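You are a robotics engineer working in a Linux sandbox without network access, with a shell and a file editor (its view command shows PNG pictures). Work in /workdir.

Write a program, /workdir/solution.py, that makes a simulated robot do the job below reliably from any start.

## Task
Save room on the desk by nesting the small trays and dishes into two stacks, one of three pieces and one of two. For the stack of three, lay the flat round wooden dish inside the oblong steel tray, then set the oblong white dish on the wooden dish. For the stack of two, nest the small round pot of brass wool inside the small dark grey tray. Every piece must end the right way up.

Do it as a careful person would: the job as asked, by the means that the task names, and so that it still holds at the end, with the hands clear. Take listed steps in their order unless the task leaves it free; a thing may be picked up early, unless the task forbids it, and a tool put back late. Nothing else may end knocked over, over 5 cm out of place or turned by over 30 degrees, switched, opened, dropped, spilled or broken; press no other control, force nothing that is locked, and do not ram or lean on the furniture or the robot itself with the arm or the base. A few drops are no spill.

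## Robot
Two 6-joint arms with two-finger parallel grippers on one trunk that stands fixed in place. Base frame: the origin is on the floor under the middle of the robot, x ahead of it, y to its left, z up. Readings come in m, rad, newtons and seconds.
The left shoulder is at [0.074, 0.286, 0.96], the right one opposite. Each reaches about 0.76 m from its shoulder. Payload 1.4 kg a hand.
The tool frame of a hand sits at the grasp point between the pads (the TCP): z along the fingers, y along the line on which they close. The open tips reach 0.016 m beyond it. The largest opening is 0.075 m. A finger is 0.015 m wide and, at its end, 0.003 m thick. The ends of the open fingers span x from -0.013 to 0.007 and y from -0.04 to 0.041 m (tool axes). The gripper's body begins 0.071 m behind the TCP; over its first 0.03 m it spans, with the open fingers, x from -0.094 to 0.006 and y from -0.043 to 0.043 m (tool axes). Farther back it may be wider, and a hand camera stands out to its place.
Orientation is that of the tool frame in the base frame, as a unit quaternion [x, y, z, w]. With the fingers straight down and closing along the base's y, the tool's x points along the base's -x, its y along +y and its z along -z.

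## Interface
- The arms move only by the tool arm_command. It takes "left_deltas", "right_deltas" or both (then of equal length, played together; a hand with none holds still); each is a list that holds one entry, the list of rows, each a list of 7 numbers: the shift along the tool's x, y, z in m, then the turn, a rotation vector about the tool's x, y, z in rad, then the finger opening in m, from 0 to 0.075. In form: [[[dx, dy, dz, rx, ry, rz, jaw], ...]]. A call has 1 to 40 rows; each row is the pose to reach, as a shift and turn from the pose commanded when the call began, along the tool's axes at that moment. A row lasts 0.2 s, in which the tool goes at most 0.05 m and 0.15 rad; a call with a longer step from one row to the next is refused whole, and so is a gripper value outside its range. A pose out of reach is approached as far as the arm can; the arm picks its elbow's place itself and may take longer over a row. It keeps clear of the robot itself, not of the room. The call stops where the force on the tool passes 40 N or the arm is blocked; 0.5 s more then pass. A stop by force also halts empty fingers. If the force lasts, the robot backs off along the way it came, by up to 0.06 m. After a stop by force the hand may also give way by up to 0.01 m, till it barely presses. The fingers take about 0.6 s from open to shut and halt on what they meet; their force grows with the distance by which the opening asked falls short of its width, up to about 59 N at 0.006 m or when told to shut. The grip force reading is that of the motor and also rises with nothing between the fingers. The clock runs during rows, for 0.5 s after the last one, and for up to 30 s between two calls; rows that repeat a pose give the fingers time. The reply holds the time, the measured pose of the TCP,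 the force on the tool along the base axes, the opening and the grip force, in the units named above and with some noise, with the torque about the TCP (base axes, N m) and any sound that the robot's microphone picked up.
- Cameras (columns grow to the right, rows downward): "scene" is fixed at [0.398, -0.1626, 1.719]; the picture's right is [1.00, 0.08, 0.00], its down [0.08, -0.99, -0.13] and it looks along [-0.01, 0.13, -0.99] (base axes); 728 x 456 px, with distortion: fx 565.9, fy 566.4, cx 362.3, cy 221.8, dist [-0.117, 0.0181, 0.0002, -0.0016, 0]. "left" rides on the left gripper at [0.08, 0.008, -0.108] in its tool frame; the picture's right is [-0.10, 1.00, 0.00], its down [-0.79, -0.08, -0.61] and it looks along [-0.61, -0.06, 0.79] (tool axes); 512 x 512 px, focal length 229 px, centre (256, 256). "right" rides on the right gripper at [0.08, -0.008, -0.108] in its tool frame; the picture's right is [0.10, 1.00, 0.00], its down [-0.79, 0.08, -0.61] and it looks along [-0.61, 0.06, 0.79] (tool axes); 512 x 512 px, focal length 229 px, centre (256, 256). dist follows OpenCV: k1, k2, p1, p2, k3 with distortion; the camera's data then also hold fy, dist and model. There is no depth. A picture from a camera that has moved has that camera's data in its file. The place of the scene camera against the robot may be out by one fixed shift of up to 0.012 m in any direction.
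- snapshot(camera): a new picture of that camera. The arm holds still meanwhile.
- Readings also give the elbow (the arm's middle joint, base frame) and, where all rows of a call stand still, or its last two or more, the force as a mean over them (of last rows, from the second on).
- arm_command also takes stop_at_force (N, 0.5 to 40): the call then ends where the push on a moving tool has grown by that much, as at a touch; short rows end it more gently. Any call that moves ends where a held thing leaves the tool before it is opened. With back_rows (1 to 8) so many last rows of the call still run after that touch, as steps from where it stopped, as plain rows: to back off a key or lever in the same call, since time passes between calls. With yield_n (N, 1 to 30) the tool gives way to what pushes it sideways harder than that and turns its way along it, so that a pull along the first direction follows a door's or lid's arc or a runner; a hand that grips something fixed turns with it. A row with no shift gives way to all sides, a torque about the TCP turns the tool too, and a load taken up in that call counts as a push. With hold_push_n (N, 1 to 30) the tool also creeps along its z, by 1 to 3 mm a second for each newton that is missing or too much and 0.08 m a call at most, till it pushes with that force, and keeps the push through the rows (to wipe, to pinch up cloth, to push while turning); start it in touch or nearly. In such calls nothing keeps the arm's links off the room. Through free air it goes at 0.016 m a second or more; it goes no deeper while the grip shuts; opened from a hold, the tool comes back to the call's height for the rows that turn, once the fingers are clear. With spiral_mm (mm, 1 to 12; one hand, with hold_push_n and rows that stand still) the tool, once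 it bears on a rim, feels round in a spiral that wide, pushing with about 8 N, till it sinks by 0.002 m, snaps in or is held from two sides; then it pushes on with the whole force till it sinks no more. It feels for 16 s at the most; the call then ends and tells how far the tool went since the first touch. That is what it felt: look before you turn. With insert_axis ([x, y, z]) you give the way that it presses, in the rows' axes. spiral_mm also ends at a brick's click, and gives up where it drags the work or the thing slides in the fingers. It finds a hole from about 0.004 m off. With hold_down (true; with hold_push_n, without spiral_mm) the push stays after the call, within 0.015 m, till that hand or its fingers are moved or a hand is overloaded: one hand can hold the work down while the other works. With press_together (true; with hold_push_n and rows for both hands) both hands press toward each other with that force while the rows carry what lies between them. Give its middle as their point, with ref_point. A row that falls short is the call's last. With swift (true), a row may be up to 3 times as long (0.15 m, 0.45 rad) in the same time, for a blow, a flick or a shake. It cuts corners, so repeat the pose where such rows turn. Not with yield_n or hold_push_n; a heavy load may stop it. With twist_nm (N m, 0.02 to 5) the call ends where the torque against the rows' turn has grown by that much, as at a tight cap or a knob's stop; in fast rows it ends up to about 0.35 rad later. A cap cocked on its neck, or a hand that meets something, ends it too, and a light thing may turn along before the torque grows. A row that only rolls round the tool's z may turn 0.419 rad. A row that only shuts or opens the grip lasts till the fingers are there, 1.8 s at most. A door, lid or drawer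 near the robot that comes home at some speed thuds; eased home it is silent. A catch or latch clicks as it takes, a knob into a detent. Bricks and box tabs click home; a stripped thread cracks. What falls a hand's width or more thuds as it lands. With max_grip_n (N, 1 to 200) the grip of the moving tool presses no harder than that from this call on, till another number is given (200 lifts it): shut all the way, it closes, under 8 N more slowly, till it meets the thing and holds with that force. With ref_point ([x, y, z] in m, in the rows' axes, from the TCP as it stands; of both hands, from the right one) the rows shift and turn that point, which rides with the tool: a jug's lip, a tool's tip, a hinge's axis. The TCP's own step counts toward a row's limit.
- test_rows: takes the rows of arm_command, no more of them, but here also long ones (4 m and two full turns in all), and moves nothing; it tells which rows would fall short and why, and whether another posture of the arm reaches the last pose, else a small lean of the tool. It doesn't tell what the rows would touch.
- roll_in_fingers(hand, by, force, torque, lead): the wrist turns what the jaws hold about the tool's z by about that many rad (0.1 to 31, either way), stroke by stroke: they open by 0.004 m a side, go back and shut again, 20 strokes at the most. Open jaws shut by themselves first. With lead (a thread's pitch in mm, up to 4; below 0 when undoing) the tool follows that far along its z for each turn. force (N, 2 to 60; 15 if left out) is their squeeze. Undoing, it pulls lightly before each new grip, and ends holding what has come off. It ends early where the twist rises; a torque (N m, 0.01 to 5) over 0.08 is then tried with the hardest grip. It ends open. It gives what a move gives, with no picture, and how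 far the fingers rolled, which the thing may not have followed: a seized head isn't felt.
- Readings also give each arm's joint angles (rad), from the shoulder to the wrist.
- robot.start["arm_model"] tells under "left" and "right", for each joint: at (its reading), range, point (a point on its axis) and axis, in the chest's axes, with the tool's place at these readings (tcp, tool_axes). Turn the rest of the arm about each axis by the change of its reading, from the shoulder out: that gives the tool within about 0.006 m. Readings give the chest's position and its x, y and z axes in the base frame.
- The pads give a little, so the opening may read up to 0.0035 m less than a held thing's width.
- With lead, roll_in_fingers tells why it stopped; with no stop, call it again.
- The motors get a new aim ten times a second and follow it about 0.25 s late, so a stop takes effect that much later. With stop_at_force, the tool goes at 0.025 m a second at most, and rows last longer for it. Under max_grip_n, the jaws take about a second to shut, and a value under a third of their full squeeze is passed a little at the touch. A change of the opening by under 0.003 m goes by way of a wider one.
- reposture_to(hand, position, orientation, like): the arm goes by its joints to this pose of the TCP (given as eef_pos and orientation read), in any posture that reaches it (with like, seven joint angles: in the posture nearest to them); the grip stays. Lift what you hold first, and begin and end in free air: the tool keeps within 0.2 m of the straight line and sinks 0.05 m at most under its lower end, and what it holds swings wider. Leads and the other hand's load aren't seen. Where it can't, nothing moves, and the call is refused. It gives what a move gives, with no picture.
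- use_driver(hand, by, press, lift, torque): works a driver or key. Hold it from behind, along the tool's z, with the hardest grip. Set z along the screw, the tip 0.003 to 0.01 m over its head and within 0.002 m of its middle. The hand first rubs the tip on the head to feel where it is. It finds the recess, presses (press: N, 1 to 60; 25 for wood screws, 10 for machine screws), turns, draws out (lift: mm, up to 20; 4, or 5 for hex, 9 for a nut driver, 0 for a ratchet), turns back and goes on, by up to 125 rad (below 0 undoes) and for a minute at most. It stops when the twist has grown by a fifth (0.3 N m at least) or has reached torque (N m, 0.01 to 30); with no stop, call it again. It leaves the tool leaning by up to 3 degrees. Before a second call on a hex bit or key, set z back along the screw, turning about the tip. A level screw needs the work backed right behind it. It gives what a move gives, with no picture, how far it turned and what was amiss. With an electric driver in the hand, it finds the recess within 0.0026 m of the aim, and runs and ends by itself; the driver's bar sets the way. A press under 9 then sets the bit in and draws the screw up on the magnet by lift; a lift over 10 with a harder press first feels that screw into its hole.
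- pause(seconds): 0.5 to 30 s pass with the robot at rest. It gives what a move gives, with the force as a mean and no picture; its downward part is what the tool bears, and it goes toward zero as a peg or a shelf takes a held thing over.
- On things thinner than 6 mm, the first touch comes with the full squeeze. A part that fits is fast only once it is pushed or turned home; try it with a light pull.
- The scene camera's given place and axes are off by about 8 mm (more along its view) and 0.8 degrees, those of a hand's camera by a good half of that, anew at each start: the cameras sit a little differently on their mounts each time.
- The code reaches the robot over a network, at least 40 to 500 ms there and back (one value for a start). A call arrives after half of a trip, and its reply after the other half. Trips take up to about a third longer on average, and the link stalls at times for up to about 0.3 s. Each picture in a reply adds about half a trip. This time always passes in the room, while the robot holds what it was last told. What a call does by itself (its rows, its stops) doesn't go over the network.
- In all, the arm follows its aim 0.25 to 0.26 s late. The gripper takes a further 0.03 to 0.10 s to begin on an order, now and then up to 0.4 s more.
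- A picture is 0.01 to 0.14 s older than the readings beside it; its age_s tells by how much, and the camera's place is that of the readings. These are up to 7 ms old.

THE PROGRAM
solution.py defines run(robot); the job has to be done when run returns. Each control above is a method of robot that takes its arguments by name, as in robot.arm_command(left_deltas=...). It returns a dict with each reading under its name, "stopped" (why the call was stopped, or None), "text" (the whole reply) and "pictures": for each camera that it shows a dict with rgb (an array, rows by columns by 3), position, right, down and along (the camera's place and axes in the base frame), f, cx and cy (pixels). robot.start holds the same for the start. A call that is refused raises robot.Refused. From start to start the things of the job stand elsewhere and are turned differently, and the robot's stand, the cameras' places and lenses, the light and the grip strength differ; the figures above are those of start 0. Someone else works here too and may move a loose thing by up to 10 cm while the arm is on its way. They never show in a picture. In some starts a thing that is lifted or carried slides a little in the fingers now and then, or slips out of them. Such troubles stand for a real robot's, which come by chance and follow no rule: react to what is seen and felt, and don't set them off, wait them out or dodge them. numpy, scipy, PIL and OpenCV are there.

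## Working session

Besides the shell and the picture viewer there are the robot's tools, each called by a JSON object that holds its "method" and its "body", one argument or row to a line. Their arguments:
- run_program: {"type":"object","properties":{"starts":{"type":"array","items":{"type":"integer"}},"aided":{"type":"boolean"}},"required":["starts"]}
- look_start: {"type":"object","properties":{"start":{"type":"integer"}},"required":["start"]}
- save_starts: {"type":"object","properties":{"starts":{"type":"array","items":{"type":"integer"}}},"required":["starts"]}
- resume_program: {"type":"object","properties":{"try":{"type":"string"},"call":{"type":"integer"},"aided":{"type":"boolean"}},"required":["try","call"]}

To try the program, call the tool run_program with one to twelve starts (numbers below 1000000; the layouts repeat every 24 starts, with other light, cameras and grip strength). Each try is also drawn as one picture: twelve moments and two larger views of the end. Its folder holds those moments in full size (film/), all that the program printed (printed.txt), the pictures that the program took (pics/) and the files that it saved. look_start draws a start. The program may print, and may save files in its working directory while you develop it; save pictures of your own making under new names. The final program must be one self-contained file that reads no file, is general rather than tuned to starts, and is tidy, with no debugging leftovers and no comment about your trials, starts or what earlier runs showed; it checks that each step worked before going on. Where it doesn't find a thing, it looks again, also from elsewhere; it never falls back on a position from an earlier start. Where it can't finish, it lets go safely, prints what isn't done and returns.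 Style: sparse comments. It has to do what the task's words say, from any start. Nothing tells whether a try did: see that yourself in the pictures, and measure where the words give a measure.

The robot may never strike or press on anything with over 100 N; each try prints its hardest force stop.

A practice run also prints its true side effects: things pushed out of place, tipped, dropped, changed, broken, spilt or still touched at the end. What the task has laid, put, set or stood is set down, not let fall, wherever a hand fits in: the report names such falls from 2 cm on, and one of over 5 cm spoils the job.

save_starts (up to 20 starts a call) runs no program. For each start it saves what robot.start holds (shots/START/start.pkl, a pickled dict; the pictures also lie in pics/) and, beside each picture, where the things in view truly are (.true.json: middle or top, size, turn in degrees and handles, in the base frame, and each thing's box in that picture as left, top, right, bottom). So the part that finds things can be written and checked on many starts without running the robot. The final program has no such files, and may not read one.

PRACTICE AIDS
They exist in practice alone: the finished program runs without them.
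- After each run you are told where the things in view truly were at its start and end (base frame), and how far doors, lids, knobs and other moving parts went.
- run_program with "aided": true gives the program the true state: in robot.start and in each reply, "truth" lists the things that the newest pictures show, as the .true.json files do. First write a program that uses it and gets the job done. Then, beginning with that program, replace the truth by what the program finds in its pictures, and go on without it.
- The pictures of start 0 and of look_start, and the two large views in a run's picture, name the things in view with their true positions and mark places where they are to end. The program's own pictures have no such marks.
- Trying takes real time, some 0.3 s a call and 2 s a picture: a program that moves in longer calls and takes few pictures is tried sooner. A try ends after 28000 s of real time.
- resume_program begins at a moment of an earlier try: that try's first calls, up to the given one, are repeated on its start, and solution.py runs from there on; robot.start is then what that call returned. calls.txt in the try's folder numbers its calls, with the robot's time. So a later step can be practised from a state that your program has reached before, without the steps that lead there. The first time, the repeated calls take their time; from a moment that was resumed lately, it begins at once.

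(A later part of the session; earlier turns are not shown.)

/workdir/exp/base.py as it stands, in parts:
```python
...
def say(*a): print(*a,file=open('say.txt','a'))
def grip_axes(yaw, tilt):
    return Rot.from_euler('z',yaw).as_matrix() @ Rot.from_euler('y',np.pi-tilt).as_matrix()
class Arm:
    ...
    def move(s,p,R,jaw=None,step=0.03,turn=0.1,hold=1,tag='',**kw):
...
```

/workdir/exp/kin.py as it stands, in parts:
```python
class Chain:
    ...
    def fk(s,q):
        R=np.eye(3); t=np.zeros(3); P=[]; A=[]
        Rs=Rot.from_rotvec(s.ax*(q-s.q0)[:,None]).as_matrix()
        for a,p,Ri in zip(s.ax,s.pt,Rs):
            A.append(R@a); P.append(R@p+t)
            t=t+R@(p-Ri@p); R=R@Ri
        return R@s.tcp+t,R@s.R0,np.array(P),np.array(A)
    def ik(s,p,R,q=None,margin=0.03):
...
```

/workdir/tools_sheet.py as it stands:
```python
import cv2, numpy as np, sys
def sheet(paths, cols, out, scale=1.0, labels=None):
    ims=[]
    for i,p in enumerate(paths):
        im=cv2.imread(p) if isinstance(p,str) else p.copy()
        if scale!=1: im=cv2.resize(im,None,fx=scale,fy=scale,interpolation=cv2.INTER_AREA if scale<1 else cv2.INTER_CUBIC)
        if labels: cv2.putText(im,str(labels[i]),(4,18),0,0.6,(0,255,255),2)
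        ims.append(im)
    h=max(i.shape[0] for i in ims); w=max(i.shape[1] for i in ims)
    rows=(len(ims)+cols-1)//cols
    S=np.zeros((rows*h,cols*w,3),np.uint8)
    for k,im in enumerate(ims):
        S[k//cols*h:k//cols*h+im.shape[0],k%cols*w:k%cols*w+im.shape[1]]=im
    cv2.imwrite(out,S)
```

```bash
cd /workdir; ls -la . parts exp runs; cat parts/p0_head.py parts/p1_vision.py
```

```text
.:
total 48
drwxr-xr-x  9 agent agent 4096 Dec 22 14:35 .
drwxr-xr-x 22 root  root  4096 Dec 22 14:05 ..
drwxr-xr-x  2 agent agent 4096 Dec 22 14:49 exp
drwxr-xr-x  2 agent agent 4096 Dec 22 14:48 parts
drwxr-xr-x  2 agent agent 4096 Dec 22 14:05 pics
drwxr-xr-x 10 agent agent 4096 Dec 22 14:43 runs
drwxr-xr-x 42 agent agent 4096 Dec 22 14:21 shots
-rw-r--r--  1 agent agent 4528 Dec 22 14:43 solution.py
drwxr-xr-x  3 agent agent 4096 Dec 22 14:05 start0
-rw-r--r--  1 agent agent  683 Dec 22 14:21 tools_sheet.py
drwxr-xr-x  2 agent agent 4096 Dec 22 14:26 viz

exp:
total 67876
drwxr-xr-x 2 agent agent     4096 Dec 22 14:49 .
drwxr-xr-x 9 agent agent     4096 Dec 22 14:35 ..
-rw-r--r-- 1 agent agent     1819 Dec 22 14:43 base.py
-rw-r--r-- 1 agent agent     1151 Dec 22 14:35 d1.py
-rw-r--r-- 1 agent agent     1413 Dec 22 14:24 e1.py
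-rw-r--r-- 1 agent agent     1543 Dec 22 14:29 e2.py
-rw-r--r-- 1 agent agent     1446 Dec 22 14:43 e3.py
-rw-r--r-- 1 agent agent     1215 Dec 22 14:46 f1.py
-rw-r--r-- 1 agent agent     1542 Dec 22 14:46 f2.py
-rw-r--r-- 1 agent agent     3161 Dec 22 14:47 f3.py
-rw-r--r-- 1 agent agent     1549 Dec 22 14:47 fmodel.pkl
-rw-r--r-- 1 agent agent 69211257 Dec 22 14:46 fsets.pkl
-rw-r--r-- 1 agent agent     1231 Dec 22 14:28 geo.py
-rw-r--r-- 1 agent agent     2484 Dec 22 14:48 k1.py
-rw-r--r-- 1 agent agent     1929 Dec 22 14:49 k2.py
-rw-r--r-- 1 agent agent   202492 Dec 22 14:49 kdata.pkl
-rw-r--r-- 1 agent agent     1263 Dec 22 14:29 kin.py
-rw-r--r-- 1 agent agent     1015 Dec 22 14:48 lib.py
-rw-r--r-- 1 agent agent      654 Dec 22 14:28 m1.py
-rw-r--r-- 1 agent agent      910 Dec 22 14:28 m2.py
-rw-r--r-- 1 agent agent      378 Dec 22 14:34 m3.py
-rw-r--r-- 1 agent agent      596 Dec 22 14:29 t1.py
-rw-r--r-- 1 agent agent     1131 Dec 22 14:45 v.py

parts:
total 28
drwxr-xr-x 2 agent agent 4096 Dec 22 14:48 .
drwxr-xr-x 9 agent agent 4096 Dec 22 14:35 ..
-rw-r--r-- 1 agent agent 1342 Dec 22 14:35 p0_head.py
-rw-r--r-- 1 agent agent 4860 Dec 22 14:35 p1_vision.py
-rw-r--r-- 1 agent agent 7015 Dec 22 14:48 p2_track.py

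runs:
total 40
drwxr-xr-x 10 agent agent 4096 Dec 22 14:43 .
drwxr-xr-x  9 agent agent 4096 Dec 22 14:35 ..
drwxr-xr-x  4 agent agent 4096 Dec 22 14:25 003_start0
drwxr-xr-x  4 agent agent 4096 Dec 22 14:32 004_start1
drwxr-xr-x  4 agent agent 4096 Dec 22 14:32 004_start16
drwxr-xr-x  4 agent agent 4096 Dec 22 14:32 004_start2
drwxr-xr-x  4 agent agent 4096 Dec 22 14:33 004_start22
drwxr-xr-x  4 agent agent 4096 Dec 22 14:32 004_start4
drwxr-xr-x  4 agent agent 4096 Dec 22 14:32 004_start6
drwxr-xr-x  4 agent agent 4096 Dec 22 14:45 005_start0
"""Nest the wooden dish and the white dish in the steel tray, and the brass wool pot in the grey tray."""
from collections import namedtuple

import cv2
import numpy as np
from scipy.spatial.transform import Rotation

DESK = 0.75
UP = np.array([0.0, 0.0, 1.0])

Shape = namedtuple("Shape", "name length width corner height wall floor")
SHAPES = {
    "wood": Shape("wooden dish", 0.058, 0.058, 0.029, 0.007, 0.0, 0.007),
    "steel": Shape("steel tray", 0.130, 0.085, 0.007, 0.020, 0.003, 0.003),
    "white": Shape("white dish", 0.125, 0.070, 0.012, 0.014, 0.003, 0.003),
    "pot": Shape("brass wool pot", 0.056, 0.056, 0.028, 0.020, 0.003, 0.003),
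    "grey": Shape("grey tray", 0.085, 0.075, 0.006, 0.014, 0.003, 0.003),
}


def rot(vector):
    return Rotation.from_rotvec(vector).as_matrix()


def rotvec(matrix):
    return Rotation.from_matrix(matrix).as_rotvec()


def nearest_rotation(matrix):
    u, _, vt = np.linalg.svd(matrix)
    return u @ vt


def is_round(kind):
    return SHAPES[kind].length == SHAPES[kind].width


def outline_distance(kind, x, y):
    """Signed distance from a piece's outline, in its own axes."""
    s = SHAPES[kind]
    a, b = np.abs(x) - s.length / 2 + s.corner, np.abs(y) - s.width / 2 + s.corner
    return np.hypot(np.maximum(a, 0), np.maximum(b, 0)) + np.minimum(np.maximum(a, b), 0) - s.corner


class View:
    """A picture with its camera."""

    def __init__(self, picture):
        self.log = np.log(picture["rgb"].astype(np.float32) + 15)
        self.p = np.array(picture["position"], float)
        self.R = nearest_rotation(np.array([picture["right"], picture["down"], picture["along"]], float).T)
        self.f = np.array([picture["f"], picture.get("fy", picture["f"])])
        self.c = np.array([picture["cx"], picture["cy"]])
        self.dist = picture.get("dist")
        self.free = np.ones(self.log.shape[:2], np.float32)

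    def pixels(self, local):
        xy = local[..., :2] / np.maximum(local[..., 2:], 1e-3)
        if self.dist is not None:
            k1, k2, p1, p2, k3 = self.dist
            x, y = xy[..., :1], xy[..., 1:]
            r2 = np.minimum(x * x + y * y, 3.0)
            xy = xy * (1 + k1 * r2 + k2 * r2 ** 2 + k3 * r2 ** 3) + np.concatenate(
                [2 * p1 * x * y + p2 * (r2 + 2 * x * x), p1 * (r2 + 2 * y * y) + 2 * p2 * x * y], -1)
        return xy * self.f + self.c - 0.5

    def project(self, points):
        return self.pixels((points - self.p) @ self.R)

    def sample(self, uv):
        uv = np.clip(uv, -1e4, 1e4).astype(np.float32)
        colour = cv2.remap(self.log, uv, None, cv2.INTER_LINEAR, borderMode=cv2.BORDER_REPLICATE)
        return colour, cv2.remap(self.free, uv, None, cv2.INTER_LINEAR) > 0.99

    def top_down(self, centre, half, z, step):
        n = int(half / step)
        grid = np.arange(-n, n + 1) * step
        x, y = np.meshgrid(centre[0] + grid, centre[1] + grid)
        points = np.dstack([x, y, np.full_like(x, z)])
        return (points, *self.sample(self.project(points)))


def contrast(kind, colour):
    """The channel in which a piece's outline stands out."""
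    return colour @ np.array([1.6, -0.5, -0.6] if kind == "wood" else [0.33, 0.34, 0.33], np.float32)


def ramp(value, low, high):
    return np.clip((value - low) / (high - low), 0, 1)


def looks_like(kind, colour):
    """How well a colour, taken against the desk's, suits the inside of a piece."""
    r, g, b = np.moveaxis(colour, -1, 0)
    light = (r + g + b) / 3
    if kind == "wood":
        return ramp(r - g, 0.12, 0.24) * ramp(r - g, 0.65, 0.5) * ramp((r - g) - (g - b), -0.06, 0.04)
    if kind == "pot":
        return ramp(g - b, 0.2, 0.45) * ramp((g - b) - (r - g), 0.05, 0.2) * ramp(light, 1.0, 0.7)
    if kind == "white":
        return ramp(light, 0.45, 0.7) * ramp(r - b, 0.2, 0.1)
    if kind == "grey":
        return ramp(light, -0.6, -0.35) * ramp(light, 0.7, 0.45) * ramp(r - b, 0.4, 0.25)
    return ramp(light, -0.45, -0.2) * ramp(g - b, 0.4, 0.25)


def search(view, kind, centre, radius, z, yaws=None, scales=(1.0,), step=0.0015):
    """Best match of a piece within a radius: (score, x, y, yaw, scale)."""
    s = SHAPES[kind]
    size = np.hypot(s.length, s.width) / 2 * max(scales) + 0.004
    points, colour, seen = view.top_down(centre, radius + size, z + s.height, step)
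    if seen.sum() < 100:
        return 0.0, centre[0], centre[1], 0.0, 1.0
    smooth = cv2.GaussianBlur(contrast(kind, colour), (0, 0), 0.0008 / step)
    gy, gx = np.gradient(smooth)
    valid = cv2.erode(seen.astype(np.uint8), np.ones((5, 5), np.uint8))
    norm = valid / (np.hypot(gx, gy) + (12 if kind in ("grey", "steel", "pot") else 30) * step)
    edges = -(np.gradient(gx * norm, axis=1) + np.gradient(gy * norm, axis=0)).astype(np.float32)
    inside = np.where(seen, looks_like(kind, cv2.GaussianBlur(colour, (0, 0), 0.002 / step) - view.desk), 0.5)
    inside = inside.astype(np.float32)
    near = np.hypot(points[..., 0] - centre[0], points[..., 1] - centre[1]) <= radius
    grid = np.arange(-int(size / step), int(size / step) + 1) * step
    x, y = np.meshgrid(grid, grid)
    if is_round(kind):
        yaws = [0.0]
    elif yaws is None:
        yaws = np.radians(np.arange(0, 180, 3))
    best = (-1.0,)
    for scale in scales:
        for yaw in yaws:
            c, sn = np.cos(yaw) / scale, np.sin(yaw) / scale
            d = outline_distance(kind, c * x + sn * y, c * y - sn * x) * scale
            band = ramp(d, step / 2, -step / 2)
            if kind in ("grey", "steel", "pot"):
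                band -= ramp(d + s.wall, step / 2, -step / 2)
            band /= np.hypot(*np.gradient(band)).sum()
            core = d < -0.009
            score = cv2.filter2D(edges, -1, band) * cv2.filter2D(inside, -1, core / core.sum()) * near
            i = np.unravel_index(np.argmax(score), score.shape)
            best = max(best, (float(score[i]), points[i][0], points[i][1], yaw, scale))
    return best


def desk_colour(view):
    _, colour, seen = view.top_down((0.5, 0.05), 0.3, DESK, 0.004)
    colour = colour[seen]
    dull = colour[np.ptp(colour, axis=1) < 0.25]
    return np.median(dull if len(dull) > 50 else view.log.reshape(-1, 3), axis=0)
```

```bash
cd /workdir; cat parts/p2_track.py; cat exp/base.py exp/kin.py exp/lib.py
```

```text
class Body:
    """A piece at a pose; p is the middle of its underside."""

    def __init__(self, kind, p, R):
        self.kind, self.shape, self.p, self.R = kind, SHAPES[kind], np.array(p, float), R

    def moved(self, twist):
        return Body(self.kind, self.p + twist[:3], rot(twist[3:]) @ self.R)

    def outline(self, eye=None):
        """Points of the visible outline and their outward normals."""
        s = self.shape
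        a, b = s.length / 2 - s.corner, s.width / 2 - s.corner
        points, normals = [], []
        for quarter, (half, other) in enumerate([(a, b), (b, a)] * 2):
            turn = rot(UP * quarter * np.pi / 2)
            count = int(round(2 * other / 0.004))
            side = [(half, other * ((2 * i + 1) / count - 1), 0.0) for i in range(count)]
            count = max(2, int(round(s.corner * np.pi / 2 / 0.003)))
            side += [(half, other, (i + 0.5) / count * np.pi / 2) for i in range(count)]
            x, y, angle = np.array(side).T
            normal = np.c_[np.cos(angle), np.sin(angle), 0 * angle]
            points.append((np.c_[x, y, 0 * x + s.height] + s.corner * normal) @ turn.T)
            normals.append(normal @ turn.T)
        points, normals = np.concatenate(points), np.concatenate(normals)
        if eye is not None and not s.wall:
            points[(((eye - self.p) @ self.R - points) * normals).sum(1) > 0, 2] = 0
        return points @ self.R.T + self.p, normals @ self.R.T

    def hull(self):
        top = self.outline()[0]
        return np.r_[top, top - self.R[:, 2] * self.shape.height]


def image_normals(view, body, points, normals):
    uv = view.project(points)
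    along = view.project(points + 1e-3 * np.cross(body.R[:, 2], normals)) - uv
    along /= np.linalg.norm(along, axis=1, keepdims=True) + 1e-9
    across = np.c_[along[:, 1], -along[:, 0]]
    width = ((uv - view.project(points - normals * 1e-3)) * across).sum(1) * 1e3
    return uv, along, across * np.where(width < 0, -1, 1)[:, None], np.abs(width)


def find_edges(view, body, reach):
    """For each outline point: the point, where its edge is seen, the direction across it, its strength."""
    points, normals = body.outline(view.p)
    uv, along, across, scale = image_normals(view, body, points, normals)
    shifts = np.arange(-reach - 0.5, reach + 0.51, 0.5)
    seen = np.ones(len(uv), bool)

    def strip(offset):
        line = uv[:, None] + across[:, None] * (shifts + np.reshape(offset, (-1, 1)))[..., None]
        total = 0
        for side in (-1.5, 0, 1.5):
            colour, free = view.sample(line + side * along[:, None])
            seen[:] &= free.all(1)
            total = total + contrast(body.kind, colour) / 3
        return total

    def step(offset):
        rise = strip(offset - 1) - strip(offset + 1)
        return rise / (np.abs(rise) + 0.25)

    response = step(0.0)
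    if body.shape.wall:
        width = scale * body.shape.wall
        spare = np.maximum(0, 0.8 - width) / 2
        share = 0.7 if body.kind == "white" else 0.5
        response = share * step(spare) - (1 - share) * step(-width - spare)
    rows = np.arange(len(uv))
    i = 1 + np.argmax((response * np.exp(-0.3 * (shifts / reach) ** 2))[:, 1:-1], axis=1)
    low, peak, high = response[rows, i - 1], response[rows, i], response[rows, i + 1]
    shift = shifts[i] + 0.5 * np.clip((high - low) / np.maximum(2 * (2 * peak - low - high), 1e-6), -1, 1)
    strength = np.where(peak >= np.maximum(low, high), ramp(peak, 0.04, 0.25), 0)
    return points[seen], (uv + across * shift[:, None])[seen], across[seen], strength[seen]


def fit(view, bodies, prior, guesses=None, hidden=None):
    """Fit twists of the camera and of each body to the picture.

    Returns the twists, their covariance and, for each body, the share of its outline that is in view
    and the share of that which lies on an edge.
    """
    p0, R0, free = view.p, view.R, view.free
    twist = np.zeros(len(prior))
    stiffness = np.linalg.inv(prior)
    for reach in ([0] * 3 if guesses else []) + [5, 4, 3, 2.5, 2, 2]:
        view.p, view.R = p0 + twist[:3], rot(twist[3:6]) @ R0
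        now = [body.moved(twist[6 + 6 * i:12 + 6 * i]) for i, body in enumerate(bodies)]
        terms, quality = [], []
        for i, body in enumerate(now):
            if reach:
                view.free = free * (hidden or {}).get(body.kind, 1)
                points, target, across, strength = find_edges(view, body, reach)
            elif guesses[i] is not None:
                points = np.repeat(body.outline()[0], 2, axis=0)
                target, across = np.repeat(guesses[i], 2, axis=0), np.tile(np.eye(2), (len(points) // 2, 1))
                strength = np.full(len(points), 0.1)
            else:
                continue
            uv = view.project(points)
            slope = np.stack([((view.project(points + 1e-5 * e) - uv) * across).sum(1) for e in np.eye(3)], 1) * 1e5
            rows = np.zeros((len(points), len(prior)))
            rows[:, :6] = -np.c_[slope, np.cross(points - view.p, slope)]
            rows[:, 6 + 6 * i:12 + 6 * i] = np.c_[slope, np.cross(points - body.p, slope)]
            miss = ((target - uv) * across).sum(1)
            terms.append((rows, miss, strength))
            good = strength * (np.abs(miss) < 1.2)
            quality.append((len(points) / len(body.outline()[0]), good.mean() if len(points) else 0.0))
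        rows, miss, strength = map(np.concatenate, zip(*terms))
        change = np.zeros(len(prior))
        for _ in range(4):
            weight = strength / (1 + ((miss - rows @ change) / (0.35 * reach or 1e3)) ** 2) ** 2 / EDGE_NOISE ** 2
            information = stiffness + rows.T @ (rows * weight[:, None])
            change = np.linalg.solve(information, rows.T @ (weight * miss) - stiffness @ twist)
        twist += change
    view.p, view.R, view.free = p0, R0, free
    return twist, np.linalg.inv(information), quality


EDGE_NOISE = 1.5


def hull_mask(view, points, grow):
    """A picture-sized mask that is 0 where these points' hull hides what lies behind."""
    mask = np.ones(view.log.shape[:2], np.float32)
    hull = cv2.convexHull(np.clip(view.project(points), -4000, 4000).round().astype(np.int32))
    cv2.fillConvexPoly(mask, hull, 0)
    cv2.polylines(mask, [hull], True, 0, 2 * grow + 1)
    return mask


FINGER_HULLS = (
    np.array([[0.006, 0, 0.016], [-0.007, 0, 0.016], [0.006, 0.002, 0.016], [0.006, 0.007, -0.012],
              [0.006, 0, -0.06], [-0.06, 0, -0.05]]),
    np.array([[0.006, 0.007, -0.012], [0.006, 0.023, -0.046], [0.006, 0.027, -0.06], [0.006, 0, -0.06],
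              [-0.03, 0, -0.012]]))
PALM = np.array([[x, y, z] for x in (0.008, -0.09) for y in (-0.062, 0.062) for z in (-0.056, -0.1)])


def mask_gripper(view, p, R, opening, grow=2):
    view.free = hull_mask(view, PALM @ R.T + p, grow)
    for sign in (1, -1):
        for part in FINGER_HULLS:
            view.free *= hull_mask(view, ((part + [0, opening / 2, 0]) * [1, sign, 1]) @ R.T + p, grow)
import numpy as np, pickle, time
from scipy.spatial.transform import Rotation as Rot
LOG=[]
def say(*a): print(*a,file=open('say.txt','a'))
def grip_axes(yaw, tilt):
    return Rot.from_euler('z',yaw).as_matrix() @ Rot.from_euler('y',np.pi-tilt).as_matrix()
class Arm:
    def __init__(s,robot,side):
        s.robot=robot; s.side=side; s.read(robot.start); s.cp=s.p.copy(); s.cR=s.R.copy(); s.jaw=0.075
    def read(s,r):
        s.r=r; s.p=np.array(r[s.side+'_eef_pos']); s.R=Rot.from_quat(r[s.side+'_orientation']).as_matrix(); s.q=np.array(r[s.side+'_joint angles'])
    def move(s,p,R,jaw=None,step=0.03,turn=0.1,hold=1,tag='',**kw):
        if jaw is not None: s.jaw=jaw
        p=np.array(p,float)
        d=s.cR.T@(p-s.cp); w=Rot.from_matrix(s.cR.T@R).as_rotvec()
        n=int(max(1,np.ceil(np.linalg.norm(d)/step),np.ceil(np.linalg.norm(w)/turn)))
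        n=min(n,40-hold)
        rows=[[*(d*k/n),*(w*k/n),s.jaw] for k in list(range(1,n+1))+[n]*hold]
        rows=[[float(v) for v in r] for r in rows]
        r=s.robot.arm_command(**{s.side+'_deltas':[rows]},**kw)
        s.cp=p; s.cR=R; s.read(r)
        e=s.p-p; ew=Rot.from_matrix(s.R@R.T).as_rotvec()
        say(tag,s.side,'t',r['t'],'cmd',p.round(4),'err mm',(e*1000).round(1),'deg',np.degrees(ew).round(2),'F',r[s.side+'_force'],'open',r[s.side+'_opening'],r[s.side+'_finger_force'],'stop',r['stopped'],'pics',list(r.get('pictures',{})))
        LOG.append(dict(kind='move',tag=tag,side=s.side,cp=p,cR=R,r={k:v for k,v in r.items() if k!='pictures'}))
        return r
def snap(robot,cam,tag=''):
    r=robot.snapshot(camera=cam)
    LOG.append(dict(kind='snap',tag=tag,cam=cam,r=r))
    return r
def save(robot):
    pickle.dump(dict(start=robot.start,log=LOG),open('log.pkl','wb'))
def truth(r):
    return {t['name']:t for t in r.get('truth',[])}
class Chain:
    def __init__(s,model,chest):
        k=[i for i,a in enumerate(model['axis']) if np.linalg.norm(a)>0.5]
        s.k=k
        s.q0=np.array(model['at'])[k]; s.lim=np.array(model['range'])[k]
        s.pt=np.array(model['point'])[k]+chest; ax=np.array(model['axis'])[k]; s.ax=ax/np.linalg.norm(ax,axis=1,keepdims=True)
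        s.tcp=np.array(model['tcp'])+chest; u,_,v=np.linalg.svd(np.array(model['tool_axes']).T); s.R0=u@v
    def fk(s,q):
        R=np.eye(3); t=np.zeros(3); P=[]; A=[]
        Rs=Rot.from_rotvec(s.ax*(q-s.q0)[:,None]).as_matrix()
        for a,p,Ri in zip(s.ax,s.pt,Rs):
            A.append(R@a); P.append(R@p+t)
            t=t+R@(p-Ri@p); R=R@Ri
        return R@s.tcp+t,R@s.R0,np.array(P),np.array(A)
    def ik(s,p,R,q=None,margin=0.03):
        q=s.q0.copy() if q is None else q.copy()
        for _ in range(60):
            tp,tR,P,A=s.fk(q)
            e=np.r_[p-tp,0.2*Rot.from_matrix(R@tR.T).as_rotvec()]
            if np.linalg.norm(e)<2e-4: return q
            J=np.r_[np.cross(A,tp-P).T,0.2*A.T]
            d=np.linalg.solve(J.T@J+1e-4*np.eye(6),J.T@e)
            q=q+d*min(1,0.4/np.abs(d).max())
            lo=s.lim[:,0]+margin; lo[2]=0.45
            q=np.clip(q,lo,s.lim[:,1]-margin)
        return None
import sys,json,pickle,glob,time; sys.path.insert(0,'.')
from tools_sheet import sheet
for f in ('parts/p0_head.py','parts/p1_vision.py','parts/p2_track.py'): exec(compile(open(f).read(),f,'exec'))
np.set_printoptions(precision=3,suppress=True,linewidth=200)
NAMES={'wood':'small wooden dish','steel':'steel rod tray','white':'weighing dish','pot':'brass wool tip cleaner','grey':'small grey tray'}
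def truth_of(things):
    T={t['name']:t for t in things}
    return {k:np.array([*T[n]['centre'][:2],np.radians(T[n]['yaw'])]) for k,n in NAMES.items() if n in T}
def overlay(view,bodies,rgb,scale=1):
    im=(255*(rgb[...,::-1]/255.)**0.7).astype('uint8').copy()
    im[view.free<0.5]=im[view.free<0.5]*0.6+np.array([60,0,0])
    im=cv2.resize(im,None,fx=scale,fy=scale,interpolation=cv2.INTER_CUBIC)
    for b in bodies:
        for u in (view.project(b.outline(view.p)[0])+0.5)*scale-0.5:
            if np.abs(u).max()<3000: cv2.circle(im,np.round(u).astype(int),0 if scale==1 else 1,(0,0,255),-1)
    return im
```

```bash
cd /workdir; cat exp/f3.py exp/f2.py exp/k1.py exp/k2.py exp/e3.py; cat shots/0/pics/000_scene.true.json | head -c 3000
```

```text
exec(open('exp/lib.py').read())
from scipy.optimize import minimize, least_squares
from scipy.ndimage import map_coordinates
sets=pickle.load(open('exp/fsets.pkl','rb'))
keys=sorted({(x['run'].split('start')[1],x['side']) for x in sets})
def segs(m):
    tA,tB,zB,tC,xD,xE,xF,g=m
    A=[0.006,tA,0.016];B=[0.006,tB,zB];C=[0.006,tC,-0.04];D=[xD,0,0.016];E=[xE,0,-0.010];F=[xF,0,-0.025]
    return [(A,B,8),(B,C,16),(D,E,14),(E,F,6),([0.006,0,0.016],D,2)],g
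def pts(m,op):
    S,g=segs(m); P=[];Q=[]
    for sg in(1,-1):
        for a,b,n in S:
            a=np.array(a);b=np.array(b); t=(np.arange(n)+0.7)[:,None]/(n+0.4)
            p=a+(b-a)*t; q=p+(b-a)*0.01
            for z,l in((p,P),(q,Q)): z=z.copy(); z[:,1]=sg*(z[:,1]+op/2+g); l.append(z)
    return np.concatenate(P),np.concatenate(Q)
def proj(P,x,c):
    p,R=x['mount']; X=(P-p-c[:3])@(rot(c[3:])@R); return X[:,:2]/X[:,2:]*229+255.5
def resp(x,uv,n):
    t=[map_coordinates(x['T'][...,k],[uv[...,1],uv[...,0]],order=1) for k in range(3)]
    return t[0]*n[...,0]**2+2*t[1]*n[...,0]*n[...,1]+t[2]*n[...,1]**2
def normals(m,x,c):
    P,Q=pts(m,x['op']); uv=proj(P,x,c); d=proj(Q,x,c)-uv; d/=np.linalg.norm(d,axis=1,keepdims=True); return uv,np.c_[-d[:,1],d[:,0]]
m=np.array([0.0025,0.0065,0.0,0.021,-0.004,-0.026,-0.042,0.0])
C={}
for k in keys:
    xs=[x for x in sets if (x['run'].split('start')[1],x['side'])==k and x['op']>0.07]; x=max(xs,key=lambda x:x['n'])
    g=np.arange(-0.008,0.0081,0.001); best=(-1,)
    for a in g:
        for b in g:
            for c in g:
                cc=np.array([a,b,c,0,0,0]); best=max(best,(resp(x,*normals(m,x,cc)).mean(),a,b,c))
    C[k]=np.r_[best[1:],0,0,0]
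for reach in(4,3,2,1.5,1.5):
    obs=[]
    for x in sets:
        k=(x['run'].split('start')[1],x['side']); uv,n=normals(m,x,C[k]); t=np.arange(-reach-1,reach+1.01,0.25)
        r=resp(x,uv[:,None]+n[:,None]*t[None,:,None],n[:,None]); r=r/(1.02-r)
        w=r**3*np.exp(-0.5*(t/reach)**2); tt=(w*t).sum(1)/w.sum(1)
        obs.append((x,k,uv+n*tt[:,None],n,np.minimum(r.max(1),1)*min(1,x['n']/4)**0.5))
    def res(v):
        mm=v[:8]; cs=v[8:].reshape(-1,6); out=[(cs[:,:3]/0.003).ravel(),(cs[:,3:]/0.005).ravel()]
        for x,k,tg,n,w in obs: out.append(w*((proj(pts(mm,x['op'])[0],x,cs[keys.index(k)])-tg)*n).sum(1)/0.7)
        return np.concatenate(out)
    r=least_squares(res,np.r_[m,np.concatenate([C[k] for k in keys])],loss='soft_l1',x_scale=0.001,max_nfev=8)
    m=r.x[:8]; C=dict(zip(keys,r.x[8:].reshape(-1,6))); print(m*1000,np.sqrt(np.mean(r.fun**2))*0.7)
for k in keys: print(k,C[k][:3]*1000,np.degrees(C[k][3:]))
print(np.mean([C[k] for k in keys],0)*1000)
pickle.dump((m,C),open('exp/fmodel.pkl','wb'))
out=[]
for x in [x for x in sets if x['n']>10][:2]+[x for x in sets if x['op']<0.03][-2:]:
    im=(200*np.sqrt(x['T'][...,0]+x['T'][...,2])).astype('uint8')[200:340,140:390]; im=cv2.cvtColor(cv2.resize(im,None,fx=3,fy=3,interpolation=cv2.INTER_CUBIC),cv2.COLOR_GRAY2BGR)
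    uv,_=normals(m,x,C[(x['run'].split('start')[1],x['side'])])
    for u in (uv-[140,200]+0.5)*3-0.5: cv2.circle(im,np.round(u).astype(int),1,(0,0,255),-1)
    out.append(im)
sheet(out,2,'viz/a.jpg')
exec(open('exp/lib.py').read())
from scipy.optimize import minimize, least_squares
from scipy.ndimage import map_coordinates
sets=[]
def tensor(pics):
    T=0
    for pic in pics:
        l=cv2.GaussianBlur(np.log(pic['rgb'].astype('float32')+15),(0,0),0.7)
        gy,gx=np.gradient(l,axis=(0,1))
        t=np.dstack([(gx*gx).mean(2),(gx*gy).mean(2),(gy*gy).mean(2)])
        T=T+t/(t[...,:1]+t[...,2:]+0.04**2)
    return T/len(pics)
for f in sorted(glob.glob('runs/00[345]_*/log.pkl')):
    D=pickle.load(open(f,'rb')); L=D['log']
    for s in('left','right'):
        st=D['start']; p=np.array(st[s+'_eef_pos']); R=Rotation.from_quat(st[s+'_orientation']).as_matrix(); v=View(st['pictures'][s])
        mount=((v.p-p)@R,R.T@v.R)
        groups={}; op=st[s+'_opening']
        for e in L:
            if e['kind']=='move': op=e['r'][s+'_opening']
            elif e['cam']==s: groups.setdefault(round(op,3),[]).append((op,e['r']['pictures'][s]))
        for k,g in groups.items():
            if k>0.02: sets.append(dict(run=f,side=s,op=np.mean([a for a,b in g]),T=tensor([b for a,b in g]),n=len(g),mount=mount))
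    print(f,[(x['side'],round(x['op'],4),x['n'],x['mount'][0]*1000) for x in sets if x['run']==f and x['op']>0.07])
pickle.dump(sets,open('exp/fsets.pkl','wb'))
out=[]
for x in [x for x in sets if x['n']>10][:4]:
    im=(255*np.sqrt(x['T'][...,0]+x['T'][...,2])).astype('uint8')[200:400,80:460]; out.append(cv2.cvtColor(cv2.resize(im,None,fx=2,fy=2,interpolation=cv2.INTER_CUBIC),cv2.COLOR_GRAY2BGR))
sheet(out,2,'viz/a.jpg')
exec(open('exp/lib.py').read())
from scipy.linalg import block_diag
m,C=pickle.load(open('exp/fmodel.pkl','rb'))
data=[]; ims=[]
for f in sorted(glob.glob('runs/004_*/log.pkl')):
    D=pickle.load(open(f,'rb')); L=D['log']; T=truth_of(D['start']['truth']); st=D['start']
    for i,e in enumerate(L):
        if e['kind']=='move': last=e; continue
        T.update(truth_of(e['r']['truth']))
        s=e['cam']
        if s=='scene' or e['tag']=='park': continue
        pic=e['r']['pictures'][s]; v=View(pic); r=last['r']
        v0=View(st['pictures'][s]); p0=np.array(st[s+'_eef_pos']); R0=Rotation.from_quat(st[s+'_orientation']).as_matrix()
        mp,mR=(v0.p-p0)@R0,R0.T@v0.R
        R=v.R@mR.T; p=v.p-R@mp
        c=C[(f.split('start')[1],s)]; mp,mR=mp+c[:3],rot(c[3:])@mR
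        v.p,v.R=p+R@mp,R@mR
        mask_gripper(v,p,R,r[s+'_opening']); v.desk=desk_colour(v)
        bodies=[];guesses=[];sc=[]
        for k,t in T.items():
            b=Body(k,[t[0],t[1],DESK],rot(UP*t[2])); P=b.outline()[0]
            if v.sample(v.project(P)[None])[1].mean()<0.6 or np.linalg.norm(b.p-v.p)>0.4 or ((P-v.p)@v.R[:,2]).min()<0.03 or (v.p-b.p)[2]<0.35*np.linalg.norm(b.p-v.p): continue
            g=search(v,k,t[:2],0.035,DESK,t[2]+np.radians([-6,-3,0,3,6]),(0.88,0.92,0.96,1,1.04,1.08,1.12))
            if g[0]<0.25: continue
            yaw=t[2] if is_round(k) else g[3]
            Q=Body(k,[0,0,0],rot(UP*yaw)).outline()[0]*[g[4],g[4],1]+[g[1],g[2],DESK]
            bodies.append(b); guesses.append(v.project(Q)); sc.append(g[0])
        if not bodies: continue
        prior=block_diag(np.diag([0.02]*3+[0.08]*3),*[np.diag([0.0004,0.0004,1e-5,1e-5,1e-5,0.005])]*len(bodies))**2
        tw,cov,q=fit(v,bodies,prior,guesses)
        v.p,v.R=v.p+tw[:3],rot(tw[3:6])@v.R
        Rt=v.R@mR.T; pt=v.p-Rt@mp
        data.append(dict(run=f,side=s,tag=e['tag'],q=np.array(r[s+'_joint angles']),p=p,R=R,pt=pt,Rt=Rt,camp=v.p,tw=tw[:6],cov=cov[:6,:6],model=st['arm_model'][s],cp=last['cp'],cR=last['cR'],kinds=[b.kind for b in bodies],quality=q))
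        if 'start4' in f or 'start1/' in f: print(f[5:16],s,e['tag'],((pt-p)*1000).round(1),np.degrees(tw[3:6]).round(1),'sd',np.degrees(np.sqrt(np.diag(cov))[3:6]).round(1),' '.join(f'{b.kind}:{a:.2f},{x[1]:.2f}' for b,a,x in zip(bodies,sc,q)),flush=True)
        ims.append(overlay(v,[b.moved(tw[6+6*i:12+6*i]) for i,b in enumerate(bodies)],pic['rgb'])[:380])
pickle.dump(data,open('exp/kdata.pkl','wb'))
sheet(ims[1:60:5],3,'viz/a.jpg')
exec(open('exp/lib.py').read()); Rot=Rotation; exec(open('exp/kin.py').read())
data=pickle.load(open('exp/kdata.pkl','rb'))
def H(d,model):
    c=Chain(d['model'],np.array([0,0,0.96])); q=d['q'][c.k]; tp,tR,P,A=c.fk(q); cp=d['camp']
    J=np.r_[np.cross(A,cp-P).T,A.T]
    def sk(v): return np.array([[0,-v[2],v[1]],[v[2],0,-v[0]],[-v[1],v[0],0]])
    tool_r=np.r_[-sk(cp-d['p'])@d['R'],d['R']]; tool_p=np.r_[d['R'],np.zeros((3,3))]
    base_r=np.r_[-sk(cp-d['p']),np.eye(3)]; base_p=np.r_[np.eye(3),np.zeros((3,3))]
    parts={'J':(J,0.04),'tr':(tool_r,0.04),'tp':(tool_p,0.004),'br':(base_r,0.04),'bp':(base_p,0.005)}
    return np.concatenate([parts[m][0] for m in model],1),np.concatenate([[parts[m][1]]*parts[m][0].shape[1] for m in model])
for model in (['J'],['J','tp'],['tr','tp'],['br','bp'],['tr','bp'],['tr','bp','tp'],['J','tr','tp'],['J','tr','tp','bp']):
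    allr=[];chis=[]
    for run in sorted({d['run'] for d in data}):
        for side in('left','right'):
            ds=[d for d in data if d['run']==run and d['side']==side and np.linalg.norm(d['pt']-d['p'])<0.013 and min(q[1] for q in d['quality'])>0.3]
            w=np.ones(len(ds))
            for it in range(6):
                A=0;b=0
                for d,wi in zip(ds,w):
                    h,s=H(d,model); W=wi*np.linalg.inv(d['cov']+np.diag([0.0004]*3+[0.002]*3)**2); A=A+h.T@W@h; b=b+h.T@W@d['tw']
                x=np.linalg.solve(A+np.diag(1/s**2),b); chi=[]
                for d in ds:
                    r=d['tw']-H(d,model)[0]@x; chi.append(r@np.linalg.inv(d['cov']+np.diag([0.0004]*3+[0.002]*3)**2)@r)
                chi=np.array(chi); w=1/(1+chi/15)
            chis+=list(chi)
            if model in(['J','tp'],['J','tr','tp']): print('   ',run[5:16],side,len(ds),'chi',np.median(chi).round(1),np.degrees(x[:-3]).round(1),(x[-3:]*1000).round(1))
    print(model,'median chi',np.median(chis).round(2),np.percentile(chis,80).round(1))
def run(robot):
    L=Arm(robot,'left'); R=Arm(robot,'right')
    park={'left':([0.3,0.42,1.0],grip_axes(0.3,0)),'right':([0.3,-0.45,0.98],grip_axes(-0.3,0))}
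    R.move(*park['right'])
    for j in (0.075,0.05,0.025,0.004):
        R.move(*park['right'],jaw=j,hold=3); snap(robot,'right','jaw%.3f'%j)
    L.move([0.29,-0.06,0.98],grip_axes(-1.3,0.3))
    for j in (0.075,0.05,0.025,0.004):
        L.move([0.29,-0.06,0.98],grip_axes(-1.3,0.3),jaw=j,hold=3); snap(robot,'left','jaw%.3f'%j)
    L.move([0.30,0.05,0.98],grip_axes(-1.57,0.7),jaw=0.075)
    L.move([0.30,-0.03,0.97],grip_axes(-1.57,0.7),jaw=0.075)
    R.move([0.30,-0.2,0.88],grip_axes(0,0),jaw=0.075)
    R.move([0.30,-0.11,0.88],grip_axes(0,0),jaw=0.075); snap(robot,'left','side')
    R.move([0.30,-0.11,0.88],grip_axes(0,0),jaw=0.004,hold=3); snap(robot,'left','side')
    R.move([0.30,-0.2,0.88],grip_axes(0,0),jaw=0.075)
    R.move([0.30,-0.2,0.88],grip_axes(1.57,0),jaw=0.075)
    R.move([0.30,-0.13,0.88],grip_axes(1.57,0),jaw=0.06); snap(robot,'left','front')
    R.move([0.30,-0.25,0.9],grip_axes(1.0,0),jaw=0.075)
    R.move(*park['right'])
    L.move([0.334,-0.0,0.87],grip_axes(-0.72,0.75))
    L.move([0.334,-0.0,0.79],grip_axes(-0.72,0.75)); snap(robot,'left','white')
    L.move([0.462,0.105,0.87],grip_axes(-0.84,0.7))
    L.move([0.462,0.105,0.81],grip_axes(-0.84,0.7)); snap(robot,'left','steel')
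    L.move([0.462,0.105,0.9],grip_axes(-0.84,0.3))
    save(robot)
{"time_s": 0.0, "things": [{"name": "small wooden dish", "centre": [0.66, -0.237, 0.753], "size": [0.058, 0.058, 0.007], "yaw": 16.0, "tilt": 0, "foot_top_z": [0.75, 0.757], "box": [488, 335, 523, 370]}, {"name": "steel rod tray", "centre": [0.462, 0.105, 0.76], "size": [0.13, 0.085, 0.02], "yaw": -138.0, "tilt": 0, "foot_top_z": [0.75, 0.77], "box": [363, 104, 448, 185]}, {"name": "weighing dish", "centre": [0.334, -0.001, 0.757], "size": [0.125, 0.07, 0.014], "yaw": -131.0, "tilt": 0, "foot_top_z": [0.75, 0.764], "box": [287, 169, 363, 236]}, {"name": "brass wool tip cleaner", "centre": [0.468, -0.173, 0.76], "size": [0.056, 0.055, 0.02], "yaw": -21.0, "tilt": 0, "foot_top_z": [0.75, 0.77], "box": [379, 289, 413, 323]}, {"name": "small grey tray", "centre": [0.593, -0.11, 0.757], "size": [0.085, 0.075, 0.014], "yaw": -142.0, "tilt": 0, "foot_top_z": [0.75, 0.764], "box": [439, 244, 504, 306]}, {"name": "rechargeable battery", "centre": [0.141, 0.283, 0.757], "size": [0.05, 0.014, 0.014], "yaw": -45.0, "tilt": 0, "foot_top_z": [0.75, 0.764]}, {"name": "solder wire reel", "centre": [0.315, 0.322, 0.764], "size": [0.054, 0.053, 0.028], "yaw": -45.0, "tilt": 0, "foot_top_z": [0.75, 0.778], "box": [316, 3, 346, 39]}, {"name": "rechargeable battery", "centre": [0.177, 0.318, 0.757], "size": [0.05, 0.014, 0.014], "yaw": -45.0, "tilt": 0, "foot_top_z": [0.75, 0.764]}, {"name": "small copper square", "centre": [0.449, 0.279, 0.764], "size": [0.095, 0.095, 0.005], "yaw": -37.0, "tilt": 0, "foot_top_z": [0.762, 0.767], "box": [367, 14, 442, 85]}, {"name": "heatproof tile", "centre": [0.449, 0.279, 0.756], "size": [0.15, 0.15, 0.012], "yaw": -45.0, "tilt": 0, "foot_top_z": [0.75, 0.762], "box": [345, -3, 463, 108]},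 {"name": "mobile phone", "centre": [0.633, 0.088, 0.754], "size": [0.07, 0.146, 0.008], "yaw": -52.0, "tilt": 0, "foot_top_z": [0.75, 0.758], "box": [457, 126, 544, 201]}, {"name": "soldering iron lead", "centre": [0.294, 0.443, 0.757], "corners": [[0.402, 0.536, 0.763], [0.199, 0.48, 0.752], [0.226, 0.393, 0.752], [0.397, 0.416, 0.788]], "top_z": 0.789, "box": [277, -26, 378, -1]}]}
```

View /workdir/start0/pics/000_scene.png

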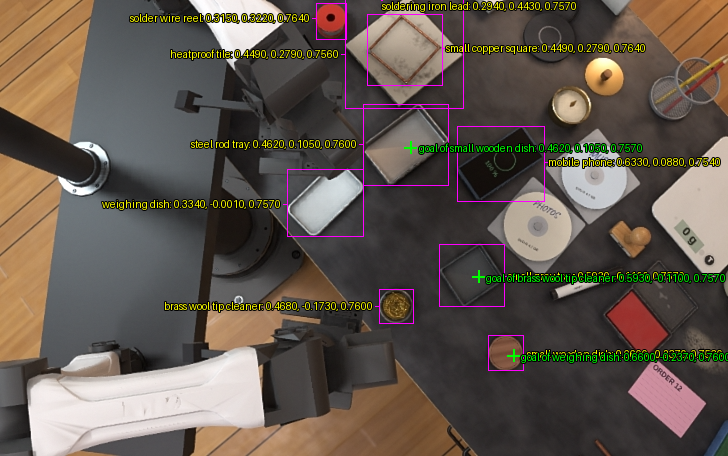

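```bash
cd /workdir; cat > exp/e4.py <<'EOF'
def run(robot):
    A=Arm(robot,'right'); c=Chain(robot.start['arm_model']['right'],np.array(robot.start['chest position']))
    out=[]
    for p,R in (([0.5,-0.2,0.9],grip_axes(0.2,0.2)),([0.62,-0.2,0.86],grip_axes(0.2,0.6))):
        A.move(p,R)
        q0=c.ik(np.array(p),R,A.q[c.k])
        seq=list(np.arange(1,9)*0.005)+list(0.04-np.arange(1,17)*0.005)+list(-0.04+np.arange(1,9)*0.01)+[-0.04,0.04,0.0]
        for d in seq:
            q=q0+d*np.array([1,1,-1,1,1,1]); tp,tR,_,_=c.fk(q)
            A.move(tp,tR,hold=0)
            out.append((d,q,A.q[c.k],A.p,A.R,A.r['right_force']))
    pickle.dump(out,open('hys.pkl','wb'))
    say(A.r['text']); say({k:v for k,v in A.r.items() if k not in('text','truth')})
    r=robot.test_rows(right_deltas=[[[0,0,0.0,0,0,0,0.075],[0,0,0.3,0,0,0,0.075]]]); say(r)
    r=robot.snapshot(camera='right'); say({k:v for k,v in r['pictures']['right'].items() if k!='rgb'})
EOF
cat exp/base.py exp/kin.py exp/e4.py > solution.py
```

```text
(no output)
```

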